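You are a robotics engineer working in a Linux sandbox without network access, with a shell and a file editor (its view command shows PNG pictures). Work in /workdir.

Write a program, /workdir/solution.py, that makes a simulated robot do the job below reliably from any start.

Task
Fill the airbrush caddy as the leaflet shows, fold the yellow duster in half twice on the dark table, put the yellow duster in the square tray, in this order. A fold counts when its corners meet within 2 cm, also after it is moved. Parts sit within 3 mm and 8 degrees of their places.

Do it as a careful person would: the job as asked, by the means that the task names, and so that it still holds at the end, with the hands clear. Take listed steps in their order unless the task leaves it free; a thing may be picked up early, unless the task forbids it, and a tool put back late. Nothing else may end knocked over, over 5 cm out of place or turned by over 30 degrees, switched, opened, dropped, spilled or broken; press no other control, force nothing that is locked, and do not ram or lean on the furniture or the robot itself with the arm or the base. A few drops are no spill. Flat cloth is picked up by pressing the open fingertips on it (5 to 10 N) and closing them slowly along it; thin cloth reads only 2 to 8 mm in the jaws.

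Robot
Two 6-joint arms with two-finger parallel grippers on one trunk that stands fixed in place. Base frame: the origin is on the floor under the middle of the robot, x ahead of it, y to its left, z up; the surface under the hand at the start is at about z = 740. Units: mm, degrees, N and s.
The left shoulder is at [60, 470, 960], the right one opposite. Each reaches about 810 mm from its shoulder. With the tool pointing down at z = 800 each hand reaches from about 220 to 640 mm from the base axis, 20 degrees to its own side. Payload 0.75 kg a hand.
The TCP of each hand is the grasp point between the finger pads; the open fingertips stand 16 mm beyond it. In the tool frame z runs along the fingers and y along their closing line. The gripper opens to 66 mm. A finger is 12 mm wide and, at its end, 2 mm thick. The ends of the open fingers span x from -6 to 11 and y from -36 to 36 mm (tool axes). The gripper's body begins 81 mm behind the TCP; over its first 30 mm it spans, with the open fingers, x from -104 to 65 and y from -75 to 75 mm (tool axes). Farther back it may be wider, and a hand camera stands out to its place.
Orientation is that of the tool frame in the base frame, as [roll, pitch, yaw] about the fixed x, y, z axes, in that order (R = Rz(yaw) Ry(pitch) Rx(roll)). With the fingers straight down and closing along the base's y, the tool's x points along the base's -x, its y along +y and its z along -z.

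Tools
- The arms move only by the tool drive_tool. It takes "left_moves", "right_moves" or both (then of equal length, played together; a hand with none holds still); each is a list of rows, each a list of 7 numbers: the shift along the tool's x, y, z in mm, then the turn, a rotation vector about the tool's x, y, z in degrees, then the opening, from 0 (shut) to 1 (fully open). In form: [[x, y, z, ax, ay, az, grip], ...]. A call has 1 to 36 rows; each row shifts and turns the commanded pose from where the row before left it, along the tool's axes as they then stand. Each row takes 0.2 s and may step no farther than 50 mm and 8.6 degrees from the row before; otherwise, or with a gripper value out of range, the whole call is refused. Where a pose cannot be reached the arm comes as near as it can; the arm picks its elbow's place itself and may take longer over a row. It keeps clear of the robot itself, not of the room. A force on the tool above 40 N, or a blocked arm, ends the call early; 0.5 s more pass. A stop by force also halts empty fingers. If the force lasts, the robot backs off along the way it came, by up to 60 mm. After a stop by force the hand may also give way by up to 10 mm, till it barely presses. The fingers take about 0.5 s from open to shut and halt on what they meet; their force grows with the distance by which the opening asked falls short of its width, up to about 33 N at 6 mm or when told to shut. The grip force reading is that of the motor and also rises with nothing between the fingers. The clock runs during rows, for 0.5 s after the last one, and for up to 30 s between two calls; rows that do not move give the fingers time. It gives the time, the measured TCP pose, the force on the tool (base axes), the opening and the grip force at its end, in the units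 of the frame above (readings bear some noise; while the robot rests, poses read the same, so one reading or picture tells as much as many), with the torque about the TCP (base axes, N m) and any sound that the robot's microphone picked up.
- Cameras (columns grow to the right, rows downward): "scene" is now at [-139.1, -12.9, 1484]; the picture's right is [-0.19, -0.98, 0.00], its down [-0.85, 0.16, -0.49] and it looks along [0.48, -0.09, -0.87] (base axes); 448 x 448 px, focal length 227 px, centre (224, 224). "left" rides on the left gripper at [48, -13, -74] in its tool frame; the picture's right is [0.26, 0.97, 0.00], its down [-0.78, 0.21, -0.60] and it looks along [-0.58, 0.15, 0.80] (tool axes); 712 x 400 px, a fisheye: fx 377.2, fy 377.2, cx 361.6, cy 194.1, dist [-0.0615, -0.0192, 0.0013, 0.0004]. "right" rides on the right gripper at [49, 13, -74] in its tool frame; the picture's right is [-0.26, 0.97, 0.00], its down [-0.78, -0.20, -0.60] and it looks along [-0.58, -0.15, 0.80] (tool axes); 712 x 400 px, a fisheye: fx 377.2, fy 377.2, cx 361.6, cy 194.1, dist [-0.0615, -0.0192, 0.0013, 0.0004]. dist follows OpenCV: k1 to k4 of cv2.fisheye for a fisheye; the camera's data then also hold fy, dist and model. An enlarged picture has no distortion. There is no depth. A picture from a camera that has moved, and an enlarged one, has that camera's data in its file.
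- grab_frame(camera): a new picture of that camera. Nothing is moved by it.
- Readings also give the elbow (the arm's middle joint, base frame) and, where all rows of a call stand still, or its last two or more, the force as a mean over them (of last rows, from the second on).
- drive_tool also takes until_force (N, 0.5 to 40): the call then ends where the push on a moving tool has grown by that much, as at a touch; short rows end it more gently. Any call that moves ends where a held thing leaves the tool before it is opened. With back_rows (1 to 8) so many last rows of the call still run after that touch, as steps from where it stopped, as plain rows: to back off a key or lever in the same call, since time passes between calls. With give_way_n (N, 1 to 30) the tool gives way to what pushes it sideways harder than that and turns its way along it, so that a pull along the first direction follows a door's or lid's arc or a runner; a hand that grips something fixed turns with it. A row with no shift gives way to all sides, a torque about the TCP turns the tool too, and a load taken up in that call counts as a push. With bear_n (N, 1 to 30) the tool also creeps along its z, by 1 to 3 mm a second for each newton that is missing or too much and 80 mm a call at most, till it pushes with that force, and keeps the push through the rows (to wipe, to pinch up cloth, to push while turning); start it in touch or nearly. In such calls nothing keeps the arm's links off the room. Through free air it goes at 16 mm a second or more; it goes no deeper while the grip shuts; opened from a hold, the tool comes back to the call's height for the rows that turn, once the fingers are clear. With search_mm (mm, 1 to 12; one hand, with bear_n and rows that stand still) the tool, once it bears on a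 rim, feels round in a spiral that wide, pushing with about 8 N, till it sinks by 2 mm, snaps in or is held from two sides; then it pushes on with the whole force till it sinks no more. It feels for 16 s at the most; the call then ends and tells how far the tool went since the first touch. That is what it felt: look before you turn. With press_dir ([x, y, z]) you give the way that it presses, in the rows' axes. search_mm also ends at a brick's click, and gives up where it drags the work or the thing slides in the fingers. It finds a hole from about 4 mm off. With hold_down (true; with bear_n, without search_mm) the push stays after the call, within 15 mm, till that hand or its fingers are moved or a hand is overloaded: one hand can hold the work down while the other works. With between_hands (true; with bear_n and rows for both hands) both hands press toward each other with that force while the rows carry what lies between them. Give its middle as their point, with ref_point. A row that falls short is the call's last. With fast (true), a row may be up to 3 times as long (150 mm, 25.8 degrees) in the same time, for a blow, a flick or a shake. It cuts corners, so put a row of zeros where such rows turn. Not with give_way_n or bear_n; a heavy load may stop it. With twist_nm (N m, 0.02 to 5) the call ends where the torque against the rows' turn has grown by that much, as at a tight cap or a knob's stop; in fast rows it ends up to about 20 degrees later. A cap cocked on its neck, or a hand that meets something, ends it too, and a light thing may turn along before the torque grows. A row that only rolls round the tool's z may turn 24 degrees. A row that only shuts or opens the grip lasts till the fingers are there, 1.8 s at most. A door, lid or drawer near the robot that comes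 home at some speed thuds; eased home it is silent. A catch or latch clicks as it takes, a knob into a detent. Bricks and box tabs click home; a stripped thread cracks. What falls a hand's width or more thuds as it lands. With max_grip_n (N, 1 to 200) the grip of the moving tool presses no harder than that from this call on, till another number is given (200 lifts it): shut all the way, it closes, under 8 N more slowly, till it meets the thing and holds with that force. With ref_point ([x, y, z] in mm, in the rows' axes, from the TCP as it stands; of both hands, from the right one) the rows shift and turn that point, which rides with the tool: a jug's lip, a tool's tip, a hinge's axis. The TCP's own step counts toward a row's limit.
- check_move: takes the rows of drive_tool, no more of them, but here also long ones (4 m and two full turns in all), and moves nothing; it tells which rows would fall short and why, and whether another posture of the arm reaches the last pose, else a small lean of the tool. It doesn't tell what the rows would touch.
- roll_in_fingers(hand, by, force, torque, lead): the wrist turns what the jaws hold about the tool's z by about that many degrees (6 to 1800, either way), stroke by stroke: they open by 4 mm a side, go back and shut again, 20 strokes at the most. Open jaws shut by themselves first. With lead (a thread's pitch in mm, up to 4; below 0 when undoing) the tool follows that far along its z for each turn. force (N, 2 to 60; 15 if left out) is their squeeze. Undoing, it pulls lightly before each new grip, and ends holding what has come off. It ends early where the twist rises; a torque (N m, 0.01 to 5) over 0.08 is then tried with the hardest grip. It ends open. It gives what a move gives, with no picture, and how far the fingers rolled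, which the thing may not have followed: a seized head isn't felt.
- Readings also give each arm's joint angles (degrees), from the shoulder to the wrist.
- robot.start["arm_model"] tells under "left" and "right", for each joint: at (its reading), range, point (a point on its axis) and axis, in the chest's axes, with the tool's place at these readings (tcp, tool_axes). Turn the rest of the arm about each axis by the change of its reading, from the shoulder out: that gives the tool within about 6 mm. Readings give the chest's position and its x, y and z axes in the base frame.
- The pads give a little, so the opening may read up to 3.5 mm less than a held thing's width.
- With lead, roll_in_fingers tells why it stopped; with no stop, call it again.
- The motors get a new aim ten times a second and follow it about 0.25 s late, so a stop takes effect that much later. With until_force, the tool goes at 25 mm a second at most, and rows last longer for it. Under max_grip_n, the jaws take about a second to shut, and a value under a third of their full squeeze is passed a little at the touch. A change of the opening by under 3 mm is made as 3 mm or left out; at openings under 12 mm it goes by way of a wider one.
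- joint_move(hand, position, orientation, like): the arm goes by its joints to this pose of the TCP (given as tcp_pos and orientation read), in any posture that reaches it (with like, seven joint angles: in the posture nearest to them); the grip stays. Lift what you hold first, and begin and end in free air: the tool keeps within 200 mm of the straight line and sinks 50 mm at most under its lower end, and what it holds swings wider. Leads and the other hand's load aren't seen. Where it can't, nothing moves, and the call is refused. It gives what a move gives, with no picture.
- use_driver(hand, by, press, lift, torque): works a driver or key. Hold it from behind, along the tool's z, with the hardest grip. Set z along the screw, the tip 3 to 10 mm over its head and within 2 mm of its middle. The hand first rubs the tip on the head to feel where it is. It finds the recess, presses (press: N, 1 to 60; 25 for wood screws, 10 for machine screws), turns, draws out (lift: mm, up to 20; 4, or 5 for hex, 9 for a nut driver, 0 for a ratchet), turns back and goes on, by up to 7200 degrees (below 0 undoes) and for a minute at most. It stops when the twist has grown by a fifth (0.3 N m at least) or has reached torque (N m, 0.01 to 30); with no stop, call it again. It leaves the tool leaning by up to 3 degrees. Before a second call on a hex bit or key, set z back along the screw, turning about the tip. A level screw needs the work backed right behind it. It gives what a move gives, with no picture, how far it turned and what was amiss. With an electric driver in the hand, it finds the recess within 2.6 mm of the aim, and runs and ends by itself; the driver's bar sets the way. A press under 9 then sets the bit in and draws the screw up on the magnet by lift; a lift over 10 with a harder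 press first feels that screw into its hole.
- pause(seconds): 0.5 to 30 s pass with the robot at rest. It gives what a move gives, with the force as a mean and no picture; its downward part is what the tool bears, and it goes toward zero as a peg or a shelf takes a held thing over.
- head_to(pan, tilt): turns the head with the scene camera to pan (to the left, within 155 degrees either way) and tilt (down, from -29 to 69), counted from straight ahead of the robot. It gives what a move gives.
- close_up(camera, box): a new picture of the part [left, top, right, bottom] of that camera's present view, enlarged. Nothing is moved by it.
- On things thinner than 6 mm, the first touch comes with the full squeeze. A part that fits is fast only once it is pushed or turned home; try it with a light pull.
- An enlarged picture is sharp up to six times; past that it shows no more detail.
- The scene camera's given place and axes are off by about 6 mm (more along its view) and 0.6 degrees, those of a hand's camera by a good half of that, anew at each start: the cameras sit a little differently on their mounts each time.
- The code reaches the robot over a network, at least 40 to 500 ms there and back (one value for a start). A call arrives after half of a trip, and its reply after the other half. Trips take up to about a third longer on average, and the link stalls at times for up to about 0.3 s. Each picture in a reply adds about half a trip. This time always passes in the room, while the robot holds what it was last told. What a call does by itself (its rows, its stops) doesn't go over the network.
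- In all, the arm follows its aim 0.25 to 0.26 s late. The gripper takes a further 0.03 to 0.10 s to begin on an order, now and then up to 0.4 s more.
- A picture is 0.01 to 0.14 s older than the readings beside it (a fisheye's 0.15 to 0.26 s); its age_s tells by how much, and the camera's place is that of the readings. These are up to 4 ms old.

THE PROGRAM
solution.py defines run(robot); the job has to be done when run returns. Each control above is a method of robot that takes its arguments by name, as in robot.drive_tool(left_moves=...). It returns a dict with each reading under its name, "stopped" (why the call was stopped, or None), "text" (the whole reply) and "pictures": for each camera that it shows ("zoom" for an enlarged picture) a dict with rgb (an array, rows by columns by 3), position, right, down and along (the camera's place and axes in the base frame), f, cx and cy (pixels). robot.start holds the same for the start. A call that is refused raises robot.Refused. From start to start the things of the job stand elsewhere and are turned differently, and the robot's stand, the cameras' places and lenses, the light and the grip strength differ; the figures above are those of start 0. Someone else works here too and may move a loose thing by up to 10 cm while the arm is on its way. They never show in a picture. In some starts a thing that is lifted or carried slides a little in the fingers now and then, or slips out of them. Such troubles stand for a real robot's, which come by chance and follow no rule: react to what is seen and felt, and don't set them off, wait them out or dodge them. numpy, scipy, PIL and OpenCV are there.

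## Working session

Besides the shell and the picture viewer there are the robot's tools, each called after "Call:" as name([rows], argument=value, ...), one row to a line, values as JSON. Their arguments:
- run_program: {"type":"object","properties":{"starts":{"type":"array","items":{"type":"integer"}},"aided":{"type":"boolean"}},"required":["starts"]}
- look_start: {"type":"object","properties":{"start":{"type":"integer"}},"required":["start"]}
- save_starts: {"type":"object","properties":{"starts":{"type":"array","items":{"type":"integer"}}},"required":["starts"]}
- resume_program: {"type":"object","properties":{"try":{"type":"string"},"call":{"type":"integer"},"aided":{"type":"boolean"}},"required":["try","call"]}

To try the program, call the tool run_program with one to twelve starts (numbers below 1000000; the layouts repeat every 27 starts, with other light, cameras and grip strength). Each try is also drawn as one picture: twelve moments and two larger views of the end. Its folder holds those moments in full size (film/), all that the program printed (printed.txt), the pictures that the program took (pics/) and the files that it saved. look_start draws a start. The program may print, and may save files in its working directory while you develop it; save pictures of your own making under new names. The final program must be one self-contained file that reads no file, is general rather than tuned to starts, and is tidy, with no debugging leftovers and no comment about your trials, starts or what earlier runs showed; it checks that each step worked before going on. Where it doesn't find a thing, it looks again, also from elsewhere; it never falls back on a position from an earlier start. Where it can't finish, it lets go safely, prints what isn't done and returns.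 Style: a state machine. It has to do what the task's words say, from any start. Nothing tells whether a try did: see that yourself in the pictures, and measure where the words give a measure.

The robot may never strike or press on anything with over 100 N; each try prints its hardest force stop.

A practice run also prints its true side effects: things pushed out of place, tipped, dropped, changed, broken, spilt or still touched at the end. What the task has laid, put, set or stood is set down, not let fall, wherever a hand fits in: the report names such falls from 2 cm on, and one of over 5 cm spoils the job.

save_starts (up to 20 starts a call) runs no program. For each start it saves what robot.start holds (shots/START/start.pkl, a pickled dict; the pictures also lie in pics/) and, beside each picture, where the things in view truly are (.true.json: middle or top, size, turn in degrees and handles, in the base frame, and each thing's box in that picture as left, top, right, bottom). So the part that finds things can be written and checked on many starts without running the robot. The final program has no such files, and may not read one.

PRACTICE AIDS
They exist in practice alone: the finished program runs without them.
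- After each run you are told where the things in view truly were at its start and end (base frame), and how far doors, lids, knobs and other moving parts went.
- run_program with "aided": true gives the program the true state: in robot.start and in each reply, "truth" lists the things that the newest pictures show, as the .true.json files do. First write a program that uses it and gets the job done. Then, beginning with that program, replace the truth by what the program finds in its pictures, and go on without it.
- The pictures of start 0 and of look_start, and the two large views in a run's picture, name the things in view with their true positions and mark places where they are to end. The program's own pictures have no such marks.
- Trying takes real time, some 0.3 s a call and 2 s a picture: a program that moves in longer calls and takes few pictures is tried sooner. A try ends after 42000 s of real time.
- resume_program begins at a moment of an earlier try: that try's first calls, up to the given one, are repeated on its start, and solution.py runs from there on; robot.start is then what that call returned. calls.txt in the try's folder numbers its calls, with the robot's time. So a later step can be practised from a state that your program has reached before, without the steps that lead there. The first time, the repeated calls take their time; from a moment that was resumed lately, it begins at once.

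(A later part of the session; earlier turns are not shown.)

Call:
run_program(starts=[687,714,741,768,795,822,849,876,903,930,957,984], aided=true)

```text
start 687: the program ran to its end; ended at 435 s after 197 calls; force stops 0; side effects: none; picture: runs/021_start687/film.png
truly, at the start (base frame, mm): airbrush middle [317.0, 280.0, 756.0], turned -90.0 degrees; red paint bottle middle [391.0, 379.0, 781.0], turned 141.0 degrees; yellow paint bottle middle [347.0, 387.0, 781.0], turned -83.0 degrees; blue paint bottle middle [443.0, 371.0, 781.0], turned -36.0 degrees; green paint bottle middle [380.0, 314.0, 781.0], turned -179.0 degrees; cleaner bottle middle [317.0, 162.0, 784.0], turned -107.0 degrees; large colour cup middle [392.0, 258.0, 765.0], turned 36.0 degrees; small colour cup middle [474.0, 15.0, 754.0], turned -45.0 degrees; moisture trap middle [485.0, 67.0, 763.0], turned 167.0 degrees; brass hose coupler middle [261.0, 223.0, 755.0], turned -148.0 degrees; nozzle pot middle [349.0, 429.0, 764.0], turned -155.0 degrees; needle oil bottle middle [526.0, 453.0, 761.0], turned -162.0 degrees; yellow duster middle [422.0, -23.0, 741.0], its own corners [[555.0, -160.0, 741.0], [559.0, 101.0, 741.0], [296.0, 108.0, 741.0], [292.0, -153.0, 741.0]], 100% lying open; dark table top [499.0, 0.0, 740.0], turned -90.0 degrees; square tray top [421.0, -295.0, 744.0], turned 90.0 degrees; airbrush project board middle [461.0, 290.0, 745.0], turned -90.0 degrees
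truly, at the end (base frame, mm): airbrush middle [317.0, 280.0, 756.0], turned -90.0 degrees; red paint bottle middle [391.0, 379.0, 781.0], turned 141.0 degrees; yellow paint bottle middle [347.0, 387.0, 781.0], turned -83.0 degrees; blue paint bottle middle [443.0, 371.0, 781.0], turned -36.0 degrees; green paint bottle middle [380.0, 314.0, 781.0], turned -179.0 degrees; cleaner bottle middle [317.0, 162.0, 784.0], turned -107.0 degrees; large colour cup middle [392.0, 258.0, 765.0], turned 36.0 degrees; small colour cup middle [555.0, 345.0, 772.0], turned -33.0 degrees; moisture trap middle [555.0, 305.0, 781.0], turned -173.0 degrees; brass hose coupler middle [261.0, 223.0, 755.0], turned -148.0 degrees; nozzle pot middle [349.0, 429.0, 764.0], turned -155.0 degrees; needle oil bottle middle [526.0, 453.0, 761.0], turned -162.0 degrees; yellow duster middle [413.0, -98.0, 743.0], its own corners [[545.0, -29.0, 741.0], [285.0, -38.0, 741.0], [288.0, -43.0, 754.0], [542.0, -39.0, 753.0]], 51% lying open; dark table top [499.0, 0.0, 740.0], turned -90.0 degrees; square tray top [421.0, -295.0, 744.0], turned 90.0 degrees; square tray middle [421.0, -295.0, 751.0], turned -90.0 degrees

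start 714: the program ran to its end; ended at 348 s after 192 calls; force stops 0; side effects: none; picture: runs/021_start714/film.png
truly, at the start (base frame, mm): airbrush middle [317.0, 280.0, 756.0], turned -90.0 degrees; red paint bottle middle [391.0, 379.0, 781.0], turned 141.0 degrees; yellow paint bottle middle [347.0, 387.0, 781.0], turned -83.0 degrees; blue paint bottle middle [443.0, 371.0, 781.0], turned -36.0 degrees; green paint bottle middle [380.0, 314.0, 781.0], turned -179.0 degrees; cleaner bottle middle [317.0, 162.0, 784.0], turned -107.0 degrees; large colour cup middle [392.0, 258.0, 765.0], turned 36.0 degrees; small colour cup middle [474.0, 15.0, 754.0], turned -45.0 degrees; moisture trap middle [485.0, 67.0, 763.0], turned 167.0 degrees; brass hose coupler middle [261.0, 223.0, 755.0], turned -148.0 degrees; nozzle pot middle [349.0, 429.0, 764.0], turned -155.0 degrees; needle oil bottle middle [526.0, 453.0, 761.0], turned -162.0 degrees; yellow duster middle [422.0, -23.0, 741.0], its own corners [[555.0, -160.0, 741.0], [559.0, 101.0, 741.0], [296.0, 108.0, 741.0], [292.0, -153.0, 741.0]], 100% lying open; dark table top [499.0, 0.0, 740.0], turned -90.0 degrees; square tray top [421.0, -295.0, 744.0], turned 90.0 degrees; airbrush project board middle [461.0, 290.0, 745.0], turned -90.0 degrees
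truly, at the end (base frame, mm): airbrush middle [317.0, 280.0, 756.0], turned -90.0 degrees; red paint bottle middle [391.0, 379.0, 781.0], turned 141.0 degrees; yellow paint bottle middle [347.0, 387.0, 781.0], turned -83.0 degrees; blue paint bottle middle [443.0, 371.0, 781.0], turned -36.0 degrees; green paint bottle middle [380.0, 314.0, 781.0], turned -179.0 degrees; cleaner bottle middle [317.0, 162.0, 784.0], turned -107.0 degrees; large colour cup middle [392.0, 258.0, 765.0], turned 36.0 degrees; small colour cup middle [555.0, 346.0, 772.0], turned -34.0 degrees; moisture trap middle [555.0, 305.0, 781.0], turned -171.0 degrees; brass hose coupler middle [261.0, 223.0, 755.0], turned -148.0 degrees; nozzle pot middle [349.0, 429.0, 764.0], turned -155.0 degrees; needle oil bottle middle [526.0, 453.0, 761.0], turned -162.0 degrees; yellow duster middle [400.0, -85.0, 743.0], its own corners [[536.0, -25.0, 741.0], [277.0, -20.0, 741.0], [275.0, -27.0, 753.0], [527.0, -30.0, 755.0]], 52% lying open; dark table top [499.0, 0.0, 740.0], turned -90.0 degrees; square tray top [421.0, -295.0, 744.0], turned 90.0 degrees; square tray middle [421.0, -295.0, 751.0], turned -90.0 degrees

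start 741: the program ran to its end; ended at 281 s after 161 calls; force stops 0; side effects: none; picture: runs/021_start741/film.png
truly, at the start (base frame, mm): airbrush middle [317.0, 280.0, 756.0], turned -90.0 degrees; red paint bottle middle [391.0, 379.0, 781.0], turned 141.0 degrees; yellow paint bottle middle [347.0, 387.0, 781.0], turned -83.0 degrees; blue paint bottle middle [443.0, 371.0, 781.0], turned -36.0 degrees; green paint bottle middle [380.0, 314.0, 781.0], turned -179.0 degrees; cleaner bottle middle [317.0, 162.0, 784.0], turned -107.0 degrees; large colour cup middle [392.0, 258.0, 765.0], turned 36.0 degrees; small colour cup middle [474.0, 15.0, 754.0], turned -45.0 degrees; moisture trap middle [485.0, 67.0, 763.0], turned 167.0 degrees; brass hose coupler middle [261.0, 223.0, 755.0], turned -148.0 degrees; nozzle pot middle [349.0, 429.0, 764.0], turned -155.0 degrees; needle oil bottle middle [526.0, 453.0, 761.0], turned -162.0 degrees; yellow duster middle [422.0, -23.0, 741.0], its own corners [[555.0, -160.0, 741.0], [559.0, 101.0, 741.0], [296.0, 108.0, 741.0], [292.0, -153.0, 741.0]], 100% lying open; dark table top [499.0, 0.0, 740.0], turned -90.0 degrees; square tray top [421.0, -295.0, 744.0], turned 90.0 degrees; caddy leaflet middle [641.0, -89.0, 885.0], turned -90.0 degrees
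truly, at the end (base frame, mm): airbrush middle [317.0, 280.0, 756.0], turned -90.0 degrees; red paint bottle middle [391.0, 379.0, 781.0], turned 141.0 degrees; yellow paint bottle middle [347.0, 387.0, 781.0], turned -83.0 degrees; blue paint bottle middle [443.0, 371.0, 781.0], turned -36.0 degrees; green paint bottle middle [380.0, 314.0, 781.0], turned -179.0 degrees; cleaner bottle middle [317.0, 162.0, 784.0], turned -107.0 degrees; large colour cup middle [392.0, 258.0, 765.0], turned 36.0 degrees; small colour cup middle [555.0, 344.0, 772.0], turned -35.0 degrees; moisture trap middle [556.0, 304.0, 781.0], turned -173.0 degrees; brass hose coupler middle [261.0, 223.0, 755.0], turned -148.0 degrees; nozzle pot middle [349.0, 429.0, 764.0], turned -155.0 degrees; yellow duster middle [413.0, -98.0, 743.0], its own corners [[547.0, -34.0, 741.0], [287.0, -35.0, 741.0], [287.0, -42.0, 752.0], [542.0, -39.0, 754.0]], 53% lying open; dark table top [499.0, 0.0, 740.0], turned -90.0 degrees; square tray top [421.0, -295.0, 744.0], turned 90.0 degrees; square tray middle [421.0, -295.0, 751.0], turned -90.0 degrees; airbrush project board middle [461.0, 290.0, 745.0], turned -90.0 degrees

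start 768: the program ran to its end; ended at 449 s after 266 calls; force stops 2, the hardest at 40 N; side effects: none; picture: runs/021_start768/film.png
truly, at the start (base frame, mm): airbrush middle [317.0, 280.0, 756.0], turned -90.0 degrees; red paint bottle middle [391.0, 379.0, 781.0], turned 141.0 degrees; yellow paint bottle middle [347.0, 387.0, 781.0], turned -83.0 degrees; blue paint bottle middle [443.0, 371.0, 781.0], turned -36.0 degrees; green paint bottle middle [380.0, 314.0, 781.0], turned -179.0 degrees; cleaner bottle middle [317.0, 162.0, 784.0], turned -107.0 degrees; large colour cup middle [392.0, 258.0, 765.0], turned 36.0 degrees; small colour cup middle [474.0, 15.0, 754.0], turned -45.0 degrees; moisture trap middle [485.0, 67.0, 763.0], turned 167.0 degrees; brass hose coupler middle [261.0, 223.0, 755.0], turned -148.0 degrees; nozzle pot middle [349.0, 429.0, 764.0], turned -155.0 degrees; needle oil bottle middle [526.0, 453.0, 761.0], turned -162.0 degrees; yellow duster middle [422.0, -23.0, 741.0], its own corners [[555.0, -160.0, 741.0], [559.0, 101.0, 741.0], [296.0, 108.0, 741.0], [292.0, -153.0, 741.0]], 100% lying open; dark table top [499.0, 0.0, 740.0], turned -90.0 degrees; square tray top [421.0, -295.0, 744.0], turned 90.0 degrees; airbrush project board middle [461.0, 290.0, 745.0], turned -90.0 degrees
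truly, at the end (base frame, mm): airbrush middle [317.0, 280.0, 756.0], turned -90.0 degrees; red paint bottle middle [391.0, 379.0, 781.0], turned 141.0 degrees; yellow paint bottle middle [347.0, 387.0, 781.0], turned -83.0 degrees; blue paint bottle middle [443.0, 371.0, 781.0], turned -36.0 degrees; green paint bottle middle [380.0, 314.0, 781.0], turned -179.0 degrees; cleaner bottle middle [317.0, 162.0, 784.0], turned -107.0 degrees; large colour cup middle [392.0, 258.0, 765.0], turned 36.0 degrees; small colour cup middle [555.0, 345.0, 772.0], turned -35.0 degrees; moisture trap middle [555.0, 305.0, 781.0], turned -171.0 degrees; brass hose coupler middle [261.0, 223.0, 755.0], turned -148.0 degrees; nozzle pot middle [349.0, 429.0, 764.0], turned -155.0 degrees; needle oil bottle middle [526.0, 453.0, 761.0], turned -162.0 degrees; yellow duster middle [440.0, -74.0, 743.0], its own corners [[575.0, -21.0, 741.0], [324.0, -12.0, 748.0], [316.0, -24.0, 755.0], [568.0, -19.0, 753.0]], 52% lying open; dark table top [499.0, 0.0, 740.0], turned -90.0 degrees; square tray top [421.0, -295.0, 744.0], turned 90.0 degrees; square tray middle [421.0, -295.0, 751.0], turned -90.0 degrees

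start 795: the program ran to its end; ended at 282 s after 157 calls; force stops 0; side effects: none; picture: runs/021_start795/film.png
truly, at the start (base frame, mm): airbrush middle [317.0, 280.0, 756.0], turned -90.0 degrees; red paint bottle middle [391.0, 379.0, 781.0], turned 141.0 degrees; yellow paint bottle middle [347.0, 387.0, 781.0], turned -83.0 degrees; blue paint bottle middle [443.0, 371.0, 781.0], turned -36.0 degrees; green paint bottle middle [380.0, 314.0, 781.0], turned -179.0 degrees; cleaner bottle middle [317.0, 162.0, 784.0], turned -107.0 degrees; large colour cup middle [392.0, 258.0, 765.0], turned 36.0 degrees; small colour cup middle [474.0, 15.0, 754.0], turned -45.0 degrees; moisture trap middle [485.0, 67.0, 763.0], turned 167.0 degrees; brass hose coupler middle [261.0, 223.0, 755.0], turned -148.0 degrees; nozzle pot middle [349.0, 429.0, 764.0], turned -155.0 degrees; needle oil bottle middle [526.0, 453.0, 761.0], turned -162.0 degrees; yellow duster middle [422.0, -23.0, 741.0], its own corners [[555.0, -160.0, 741.0], [559.0, 101.0, 741.0], [296.0, 108.0, 741.0], [292.0, -153.0, 741.0]], 100% lying open; dark table top [499.0, 0.0, 740.0], turned -90.0 degrees; square tray top [421.0, -295.0, 744.0], turned 90.0 degrees; airbrush project board middle [461.0, 290.0, 745.0], turned -90.0 degrees
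truly, at the end (base frame, mm): airbrush middle [317.0, 280.0, 756.0], turned -90.0 degrees; red paint bottle middle [391.0, 379.0, 781.0], turned 141.0 degrees; yellow paint bottle middle [347.0, 387.0, 781.0], turned -83.0 degrees; blue paint bottle middle [443.0, 371.0, 781.0], turned -36.0 degrees; green paint bottle middle [380.0, 314.0, 781.0], turned -179.0 degrees; cleaner bottle middle [317.0, 162.0, 784.0], turned -107.0 degrees; large colour cup middle [392.0, 258.0, 765.0], turned 36.0 degrees; small colour cup middle [555.0, 345.0, 772.0], turned -35.0 degrees; moisture trap middle [555.0, 304.0, 781.0], turned -172.0 degrees; brass hose coupler middle [261.0, 223.0, 755.0], turned -148.0 degrees; nozzle pot middle [349.0, 429.0, 764.0], turned -155.0 degrees; needle oil bottle middle [526.0, 453.0, 761.0], turned -162.0 degrees; yellow duster middle [414.0, -93.0, 743.0], its own corners [[548.0, -28.0, 741.0], [288.0, -32.0, 741.0], [289.0, -38.0, 752.0], [542.0, -33.0, 754.0]], 52% lying open; dark table top [499.0, 0.0, 740.0], turned -90.0 degrees; square tray top [421.0, -295.0, 744.0], turned 90.0 degrees; square tray middle [421.0, -295.0, 751.0], turned -90.0 degrees

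start 822: the program ran to its end; ended at 283 s after 161 calls; force stops 0; side effects: none; picture: runs/021_start822/film.png
truly, at the start (base frame, mm): airbrush middle [317.0, 280.0, 756.0], turned -90.0 degrees; red paint bottle middle [391.0, 379.0, 781.0], turned 141.0 degrees; yellow paint bottle middle [347.0, 387.0, 781.0], turned -83.0 degrees; blue paint bottle middle [443.0, 371.0, 781.0], turned -36.0 degrees; green paint bottle middle [380.0, 314.0, 781.0], turned -179.0 degrees; cleaner bottle middle [317.0, 162.0, 784.0], turned -107.0 degrees; large colour cup middle [392.0, 258.0, 765.0], turned 36.0 degrees; small colour cup middle [474.0, 15.0, 754.0], turned -45.0 degrees; moisture trap middle [485.0, 67.0, 763.0], turned 167.0 degrees; brass hose coupler middle [261.0, 223.0, 755.0], turned -148.0 degrees; nozzle pot middle [349.0, 429.0, 764.0], turned -155.0 degrees; needle oil bottle middle [527.0, 453.0, 761.0], turned -162.0 degrees; yellow duster middle [422.0, -24.0, 741.0], its own corners [[555.0, -160.0, 741.0], [559.0, 100.0, 741.0], [296.0, 107.0, 741.0], [292.0, -153.0, 741.0]], 100% lying open; dark table top [500.0, 0.0, 740.0], turned -90.0 degrees; square tray top [421.0, -295.0, 744.0], turned 90.0 degrees; airbrush project board middle [461.0, 290.0, 745.0], turned -90.0 degrees
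truly, at the end (base frame, mm): airbrush middle [317.0, 280.0, 756.0], turned -90.0 degrees; red paint bottle middle [391.0, 379.0, 781.0], turned 141.0 degrees; yellow paint bottle middle [347.0, 387.0, 781.0], turned -83.0 degrees; blue paint bottle middle [443.0, 371.0, 781.0], turned -36.0 degrees; green paint bottle middle [380.0, 314.0, 781.0], turned -179.0 degrees; cleaner bottle middle [317.0, 162.0, 784.0], turned -107.0 degrees; large colour cup middle [392.0, 258.0, 765.0], turned 36.0 degrees; small colour cup middle [555.0, 345.0, 772.0], turned -33.0 degrees; moisture trap middle [555.0, 305.0, 781.0], turned -172.0 degrees; brass hose coupler middle [261.0, 223.0, 755.0], turned -148.0 degrees; nozzle pot middle [349.0, 429.0, 764.0], turned -155.0 degrees; needle oil bottle middle [527.0, 453.0, 761.0], turned -162.0 degrees; yellow duster middle [421.0, -76.0, 743.0], its own corners [[553.0, -13.0, 741.0], [293.0, -17.0, 741.0], [298.0, -20.0, 752.0], [550.0, -18.0, 754.0]], 52% lying open; dark table top [500.0, 0.0, 740.0], turned -90.0 degrees; square tray top [421.0, -295.0, 744.0], turned 90.0 degrees; square tray middle [421.0, -295.0, 751.0], turned -90.0 degrees

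start 849: the program ran to its end; ended at 292 s after 158 calls; force stops 0; side effects: none; picture: runs/021_start849/film.png
truly, at the start (base frame, mm): airbrush middle [317.0, 280.0, 756.0], turned -90.0 degrees; red paint bottle middle [391.0, 379.0, 781.0], turned 141.0 degrees; yellow paint bottle middle [347.0, 387.0, 781.0], turned -83.0 degrees; blue paint bottle middle [443.0, 371.0, 781.0], turned -36.0 degrees; green paint bottle middle [380.0, 314.0, 781.0], turned -179.0 degrees; cleaner bottle middle [317.0, 162.0, 784.0], turned -107.0 degrees; large colour cup middle [392.0, 258.0, 765.0], turned 36.0 degrees; small colour cup middle [474.0, 15.0, 754.0], turned -45.0 degrees; moisture trap middle [485.0, 67.0, 763.0], turned 167.0 degrees; brass hose coupler middle [261.0, 223.0, 755.0], turned -148.0 degrees; nozzle pot middle [349.0, 429.0, 764.0], turned -155.0 degrees; needle oil bottle middle [526.0, 453.0, 761.0], turned -162.0 degrees; yellow duster middle [422.0, -23.0, 741.0], its own corners [[555.0, -160.0, 741.0], [559.0, 101.0, 741.0], [296.0, 108.0, 741.0], [292.0, -153.0, 741.0]], 100% lying open; dark table top [499.0, 0.0, 740.0], turned -90.0 degrees; square tray top [421.0, -295.0, 744.0], turned 90.0 degrees; airbrush project board middle [461.0, 290.0, 745.0], turned -90.0 degrees
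truly, at the end (base frame, mm): airbrush middle [317.0, 280.0, 756.0], turned -90.0 degrees; red paint bottle middle [391.0, 379.0, 781.0], turned 141.0 degrees; yellow paint bottle middle [347.0, 387.0, 781.0], turned -83.0 degrees; blue paint bottle middle [443.0, 371.0, 781.0], turned -36.0 degrees; green paint bottle middle [380.0, 314.0, 781.0], turned -179.0 degrees; cleaner bottle middle [317.0, 162.0, 784.0], turned -107.0 degrees; large colour cup middle [392.0, 258.0, 765.0], turned 36.0 degrees; small colour cup middle [556.0, 345.0, 772.0], turned -35.0 degrees; moisture trap middle [555.0, 305.0, 781.0], turned -173.0 degrees; brass hose coupler middle [261.0, 223.0, 755.0], turned -148.0 degrees; nozzle pot middle [349.0, 429.0, 764.0], turned -155.0 degrees; needle oil bottle middle [526.0, 453.0, 761.0], turned -162.0 degrees; yellow duster middle [420.0, -100.0, 743.0], its own corners [[553.0, -34.0, 741.0], [293.0, -42.0, 741.0], [294.0, -46.0, 753.0], [547.0, -44.0, 756.0]], 52% lying open; dark table top [499.0, 0.0, 740.0], turned -90.0 degrees; square tray top [421.0, -295.0, 744.0], turned 90.0 degrees; square tray middle [421.0, -295.0, 751.0], turned -90.0 degrees

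start 876: the program ran to its end; ended at 430 s after 254 calls; force stops 2, the hardest at 42 N; side effects: none; picture: runs/021_start876/film.png
truly, at the start (base frame, mm): airbrush middle [317.0, 280.0, 756.0], turned -90.0 degrees; red paint bottle middle [391.0, 379.0, 781.0], turned 141.0 degrees; yellow paint bottle middle [347.0, 387.0, 781.0], turned -83.0 degrees; blue paint bottle middle [443.0, 371.0, 781.0], turned -36.0 degrees; green paint bottle middle [380.0, 314.0, 781.0], turned -179.0 degrees; cleaner bottle middle [317.0, 162.0, 784.0], turned -107.0 degrees; large colour cup middle [392.0, 258.0, 765.0], turned 36.0 degrees; small colour cup middle [474.0, 15.0, 754.0], turned -45.0 degrees; moisture trap middle [485.0, 67.0, 763.0], turned 167.0 degrees; brass hose coupler middle [261.0, 223.0, 755.0], turned -148.0 degrees; nozzle pot middle [349.0, 429.0, 764.0], turned -155.0 degrees; needle oil bottle middle [526.0, 453.0, 761.0], turned -162.0 degrees; yellow duster middle [422.0, -23.0, 741.0], its own corners [[555.0, -160.0, 741.0], [559.0, 101.0, 741.0], [296.0, 108.0, 741.0], [292.0, -153.0, 741.0]], 100% lying open; dark table top [499.0, 0.0, 740.0], turned -90.0 degrees; square tray top [421.0, -295.0, 744.0], turned 90.0 degrees; airbrush project board middle [461.0, 290.0, 745.0], turned -90.0 degrees
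truly, at the end (base frame, mm): airbrush middle [317.0, 280.0, 756.0], turned -90.0 degrees; red paint bottle middle [391.0, 379.0, 781.0], turned 141.0 degrees; yellow paint bottle middle [347.0, 387.0, 781.0], turned -83.0 degrees; blue paint bottle middle [443.0, 371.0, 781.0], turned -36.0 degrees; green paint bottle middle [380.0, 314.0, 781.0], turned -179.0 degrees; cleaner bottle middle [317.0, 162.0, 784.0], turned -107.0 degrees; large colour cup middle [392.0, 258.0, 765.0], turned 36.0 degrees; small colour cup middle [554.0, 346.0, 772.0], turned -35.0 degrees; moisture trap middle [555.0, 304.0, 781.0], turned -172.0 degrees; brass hose coupler middle [261.0, 223.0, 755.0], turned -148.0 degrees; nozzle pot middle [349.0, 429.0, 764.0], turned -155.0 degrees; needle oil bottle middle [526.0, 453.0, 761.0], turned -162.0 degrees; yellow duster middle [440.0, -82.0, 743.0], its own corners [[575.0, -21.0, 741.0], [323.0, -19.0, 741.0], [312.0, -20.0, 746.0], [567.0, -24.0, 753.0]], 52% lying open; dark table top [499.0, 0.0, 740.0], turned -90.0 degrees; square tray top [421.0, -295.0, 744.0], turned 90.0 degrees; square tray middle [421.0, -295.0, 751.0], turned -90.0 degrees

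start 903: the program ran to its end; ended at 358 s after 161 calls; force stops 0; side effects: none; picture: runs/021_start903/film.png
truly, at the start (base frame, mm): airbrush middle [317.0, 280.0, 756.0], turned -90.0 degrees; red paint bottle middle [391.0, 379.0, 781.0], turned 141.0 degrees; yellow paint bottle middle [347.0, 387.0, 781.0], turned -83.0 degrees; blue paint bottle middle [443.0, 371.0, 781.0], turned -36.0 degrees; green paint bottle middle [380.0, 314.0, 781.0], turned -179.0 degrees; cleaner bottle middle [317.0, 162.0, 784.0], turned -107.0 degrees; large colour cup middle [392.0, 258.0, 765.0], turned 36.0 degrees; small colour cup middle [474.0, 15.0, 754.0], turned -45.0 degrees; moisture trap middle [485.0, 67.0, 763.0], turned 167.0 degrees; brass hose coupler middle [261.0, 223.0, 755.0], turned -148.0 degrees; nozzle pot middle [349.0, 429.0, 764.0], turned -155.0 degrees; needle oil bottle middle [527.0, 453.0, 761.0], turned -162.0 degrees; yellow duster middle [422.0, -24.0, 741.0], its own corners [[555.0, -160.0, 741.0], [559.0, 100.0, 741.0], [296.0, 107.0, 741.0], [292.0, -153.0, 741.0]], 100% lying open; dark table top [500.0, 0.0, 740.0], turned -90.0 degrees; square tray top [421.0, -295.0, 744.0], turned 90.0 degrees; airbrush project board middle [461.0, 290.0, 745.0], turned -90.0 degrees
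truly, at the end (base frame, mm): airbrush middle [317.0, 280.0, 756.0], turned -90.0 degrees; red paint bottle middle [391.0, 379.0, 781.0], turned 141.0 degrees; yellow paint bottle middle [347.0, 387.0, 781.0], turned -83.0 degrees; blue paint bottle middle [443.0, 371.0, 781.0], turned -36.0 degrees; green paint bottle middle [380.0, 314.0, 781.0], turned -179.0 degrees; cleaner bottle middle [317.0, 162.0, 784.0], turned -107.0 degrees; large colour cup middle [392.0, 258.0, 765.0], turned 36.0 degrees; small colour cup middle [556.0, 344.0, 772.0], turned -34.0 degrees; moisture trap middle [554.0, 304.0, 781.0], turned -172.0 degrees; brass hose coupler middle [261.0, 223.0, 755.0], turned -148.0 degrees; nozzle pot middle [349.0, 429.0, 764.0], turned -155.0 degrees; needle oil bottle middle [527.0, 453.0, 761.0], turned -162.0 degrees; yellow duster middle [418.0, -100.0, 743.0], its own corners [[552.0, -36.0, 741.0], [292.0, -38.0, 741.0], [291.0, -45.0, 753.0], [545.0, -44.0, 756.0]], 52% lying open; dark table top [500.0, 0.0, 740.0], turned -90.0 degrees; square tray top [421.0, -295.0, 744.0], turned 90.0 degrees; square tray middle [421.0, -295.0, 751.0], turned -90.0 degrees

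start 930: the program ran to its end; ended at 326 s after 182 calls; force stops 0; side effects: none; picture: runs/021_start930/film.png
truly, at the start (base frame, mm): airbrush middle [317.0, 280.0, 756.0], turned -90.0 degrees; red paint bottle middle [391.0, 379.0, 781.0], turned 141.0 degrees; yellow paint bottle middle [347.0, 387.0, 781.0], turned -83.0 degrees; blue paint bottle middle [443.0, 371.0, 781.0], turned -36.0 degrees; green paint bottle middle [380.0, 314.0, 781.0], turned -179.0 degrees; cleaner bottle middle [317.0, 162.0, 784.0], turned -107.0 degrees; large colour cup middle [392.0, 258.0, 765.0], turned 36.0 degrees; small colour cup middle [474.0, 15.0, 754.0], turned -45.0 degrees; moisture trap middle [485.0, 67.0, 763.0], turned 167.0 degrees; brass hose coupler middle [261.0, 223.0, 755.0], turned -148.0 degrees; nozzle pot middle [349.0, 429.0, 764.0], turned -155.0 degrees; needle oil bottle middle [526.0, 453.0, 761.0], turned -162.0 degrees; yellow duster middle [422.0, -23.0, 741.0], its own corners [[555.0, -160.0, 741.0], [559.0, 101.0, 741.0], [296.0, 108.0, 741.0], [292.0, -153.0, 741.0]], 100% lying open; dark table top [499.0, 0.0, 740.0], turned -90.0 degrees; square tray top [421.0, -295.0, 744.0], turned 90.0 degrees; airbrush project board middle [461.0, 290.0, 745.0], turned -90.0 degrees
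truly, at the end (base frame, mm): airbrush middle [317.0, 280.0, 756.0], turned -90.0 degrees; red paint bottle middle [391.0, 379.0, 781.0], turned 141.0 degrees; yellow paint bottle middle [347.0, 387.0, 781.0], turned -83.0 degrees; blue paint bottle middle [443.0, 371.0, 781.0], turned -36.0 degrees; green paint bottle middle [380.0, 314.0, 781.0], turned -179.0 degrees; cleaner bottle middle [317.0, 162.0, 784.0], turned -107.0 degrees; large colour cup middle [392.0, 258.0, 765.0], turned 36.0 degrees; small colour cup middle [554.0, 346.0, 772.0], turned -36.0 degrees; moisture trap middle [554.0, 306.0, 781.0], turned 99.0 degrees; brass hose coupler middle [261.0, 223.0, 755.0], turned -148.0 degrees; nozzle pot middle [349.0, 429.0, 764.0], turned -155.0 degrees; needle oil bottle middle [526.0, 453.0, 761.0], turned -162.0 degrees; yellow duster middle [424.0, -81.0, 743.0], its own corners [[557.0, -18.0, 741.0], [299.0, -18.0, 741.0], [301.0, -22.0, 753.0], [553.0, -25.0, 754.0]], 53% lying open; dark table top [499.0, 0.0, 740.0], turned -90.0 degrees; square tray top [421.0, -295.0, 744.0], turned 90.0 degrees; square tray middle [421.0, -295.0, 751.0], turned -90.0 degrees

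start 957: the program ran to its end; ended at 282 s after 157 calls; force stops 0; side effects: none; picture: runs/021_start957/film.png
truly, at the start (base frame, mm): airbrush middle [317.0, 280.0, 756.0], turned -90.0 degrees; red paint bottle middle [391.0, 379.0, 781.0], turned 141.0 degrees; yellow paint bottle middle [347.0, 387.0, 781.0], turned -83.0 degrees; blue paint bottle middle [443.0, 371.0, 781.0], turned -36.0 degrees; green paint bottle middle [380.0, 314.0, 781.0], turned -179.0 degrees; cleaner bottle middle [317.0, 162.0, 784.0], turned -107.0 degrees; large colour cup middle [392.0, 258.0, 765.0], turned 36.0 degrees; small colour cup middle [474.0, 15.0, 754.0], turned -45.0 degrees; moisture trap middle [485.0, 67.0, 763.0], turned 167.0 degrees; brass hose coupler middle [261.0, 223.0, 755.0], turned -148.0 degrees; nozzle pot middle [349.0, 429.0, 764.0], turned -155.0 degrees; needle oil bottle middle [526.0, 453.0, 761.0], turned -162.0 degrees; yellow duster middle [422.0, -23.0, 741.0], its own corners [[555.0, -160.0, 741.0], [559.0, 101.0, 741.0], [296.0, 108.0, 741.0], [292.0, -153.0, 741.0]], 100% lying open; dark table top [499.0, 0.0, 740.0], turned -90.0 degrees; square tray top [421.0, -295.0, 744.0], turned 90.0 degrees; airbrush project board middle [461.0, 290.0, 745.0], turned -90.0 degrees
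truly, at the end (base frame, mm): airbrush middle [317.0, 280.0, 756.0], turned -90.0 degrees; red paint bottle middle [391.0, 379.0, 781.0], turned 141.0 degrees; yellow paint bottle middle [347.0, 387.0, 781.0], turned -83.0 degrees; blue paint bottle middle [443.0, 371.0, 781.0], turned -36.0 degrees; green paint bottle middle [380.0, 314.0, 781.0], turned -179.0 degrees; cleaner bottle middle [317.0, 162.0, 784.0], turned -107.0 degrees; large colour cup middle [392.0, 258.0, 765.0], turned 36.0 degrees; small colour cup middle [556.0, 345.0, 772.0], turned -35.0 degrees; moisture trap middle [554.0, 306.0, 781.0], turned -173.0 degrees; brass hose coupler middle [261.0, 223.0, 755.0], turned -148.0 degrees; nozzle pot middle [349.0, 429.0, 764.0], turned -155.0 degrees; needle oil bottle middle [526.0, 453.0, 761.0], turned -162.0 degrees; yellow duster middle [416.0, -103.0, 743.0], its own corners [[549.0, -41.0, 741.0], [290.0, -39.0, 741.0], [292.0, -43.0, 753.0], [547.0, -48.0, 753.0]], 51% lying open; dark table top [499.0, 0.0, 740.0], turned -90.0 degrees; square tray top [421.0, -295.0, 744.0], turned 90.0 degrees; square tray middle [421.0, -295.0, 751.0], turned -90.0 degrees

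start 984: the program ran to its end; ended at 509 s after 310 calls; force stops 2, the hardest at 40 N; side effects: none; picture: runs/021_start984/film.png
truly, at the start (base frame, mm): airbrush middle [317.0, 280.0, 756.0], turned -90.0 degrees; red paint bottle middle [391.0, 379.0, 781.0], turned 141.0 degrees; yellow paint bottle middle [347.0, 387.0, 781.0], turned -83.0 degrees; blue paint bottle middle [443.0, 371.0, 781.0], turned -36.0 degrees; green paint bottle middle [380.0, 314.0, 781.0], turned -179.0 degrees; cleaner bottle middle [317.0, 162.0, 784.0], turned -107.0 degrees; large colour cup middle [392.0, 258.0, 765.0], turned 36.0 degrees; small colour cup middle [474.0, 15.0, 754.0], turned -45.0 degrees; moisture trap middle [485.0, 67.0, 763.0], turned 167.0 degrees; brass hose coupler middle [261.0, 223.0, 755.0], turned -148.0 degrees; nozzle pot middle [349.0, 429.0, 764.0], turned -155.0 degrees; needle oil bottle middle [526.0, 453.0, 761.0], turned -162.0 degrees; yellow duster middle [422.0, -23.0, 741.0], its own corners [[555.0, -160.0, 741.0], [559.0, 101.0, 741.0], [296.0, 108.0, 741.0], [292.0, -153.0, 741.0]], 100% lying open; dark table top [499.0, 0.0, 740.0], turned -90.0 degrees; square tray top [421.0, -295.0, 744.0], turned 90.0 degrees; airbrush project board middle [461.0, 290.0, 745.0], turned -90.0 degrees
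truly, at the end (base frame, mm): airbrush middle [317.0, 280.0, 756.0], turned -90.0 degrees; red paint bottle middle [391.0, 379.0, 781.0], turned 141.0 degrees; yellow paint bottle middle [347.0, 387.0, 781.0], turned -83.0 degrees; blue paint bottle middle [443.0, 371.0, 781.0], turned -36.0 degrees; green paint bottle middle [380.0, 314.0, 781.0], turned -179.0 degrees; cleaner bottle middle [317.0, 162.0, 784.0], turned -107.0 degrees; large colour cup middle [392.0, 258.0, 765.0], turned 36.0 degrees; small colour cup middle [556.0, 346.0, 772.0], turned -33.0 degrees; moisture trap middle [556.0, 305.0, 781.0], turned 98.0 degrees; brass hose coupler middle [261.0, 223.0, 755.0], turned -148.0 degrees; nozzle pot middle [349.0, 429.0, 764.0], turned -155.0 degrees; needle oil bottle middle [526.0, 453.0, 761.0], turned -162.0 degrees; yellow duster middle [426.0, -70.0, 746.0], its own corners [[486.0, -13.0, 741.0], [483.0, -7.0, 747.0], [493.0, -7.0, 752.0], [480.0, -15.0, 743.0]], 29% lying open; dark table top [499.0, 0.0, 740.0], turned -90.0 degrees; square tray top [421.0, -295.0, 744.0], turned 90.0 degrees; square tray middle [421.0, -295.0, 751.0], turned -90.0 degrees
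```

```bash
cd /workdir; ls runs | tail -15; grep -h -E "TROUBLE|CRASH|Traceback|Error" runs/021_*/notes.txt | cut -c1-220 | head -60
```

```text
020_start345
020_start48
020_start75
021_start687
021_start714
021_start741
021_start768
021_start795
021_start822
021_start849
021_start876
021_start903
021_start930
021_start957
021_start984
[48 118s] TROUBLE fill the fingers do not get round the small colour cup
[68 171s] TROUBLE fill the fingers do not get round the small colour cup
[181 407s] TROUBLE the duster is not in the fingers
[60 121s] TROUBLE fill the fingers do not get round the small colour cup
[176 325s] TROUBLE the duster is not in the fingers
[145 259s] TROUBLE the duster is not in the fingers
[177 321s] TROUBLE only one layer is in the fingers
[213 375s] TROUBLE only one layer is in the fingers
[249 429s] TROUBLE only one layer is in the fingers
[141 259s] TROUBLE the duster is not in the fingers
[145 261s] TROUBLE the duster is not in the fingers
[142 268s] TROUBLE the duster is not in the fingers
[169 309s] TROUBLE only one layer is in the fingers
[205 362s] TROUBLE only one layer is in the fingers
[239 412s] TROUBLE only one layer is in the fingers
[145 328s] TROUBLE the duster is not in the fingers
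[25 69s] TROUBLE fill the fingers do not get round the moisture trap
[166 305s] TROUBLE the duster is not in the fingers
[141 260s] TROUBLE the duster is not in the fingers
[26 72s] TROUBLE fill the fingers do not get round the moisture trap
[195 357s] TROUBLE only one layer is in the fingers
[229 406s] TROUBLE only one layer is in the fingers
[293 489s] TROUBLE the duster is not in the fingers
```

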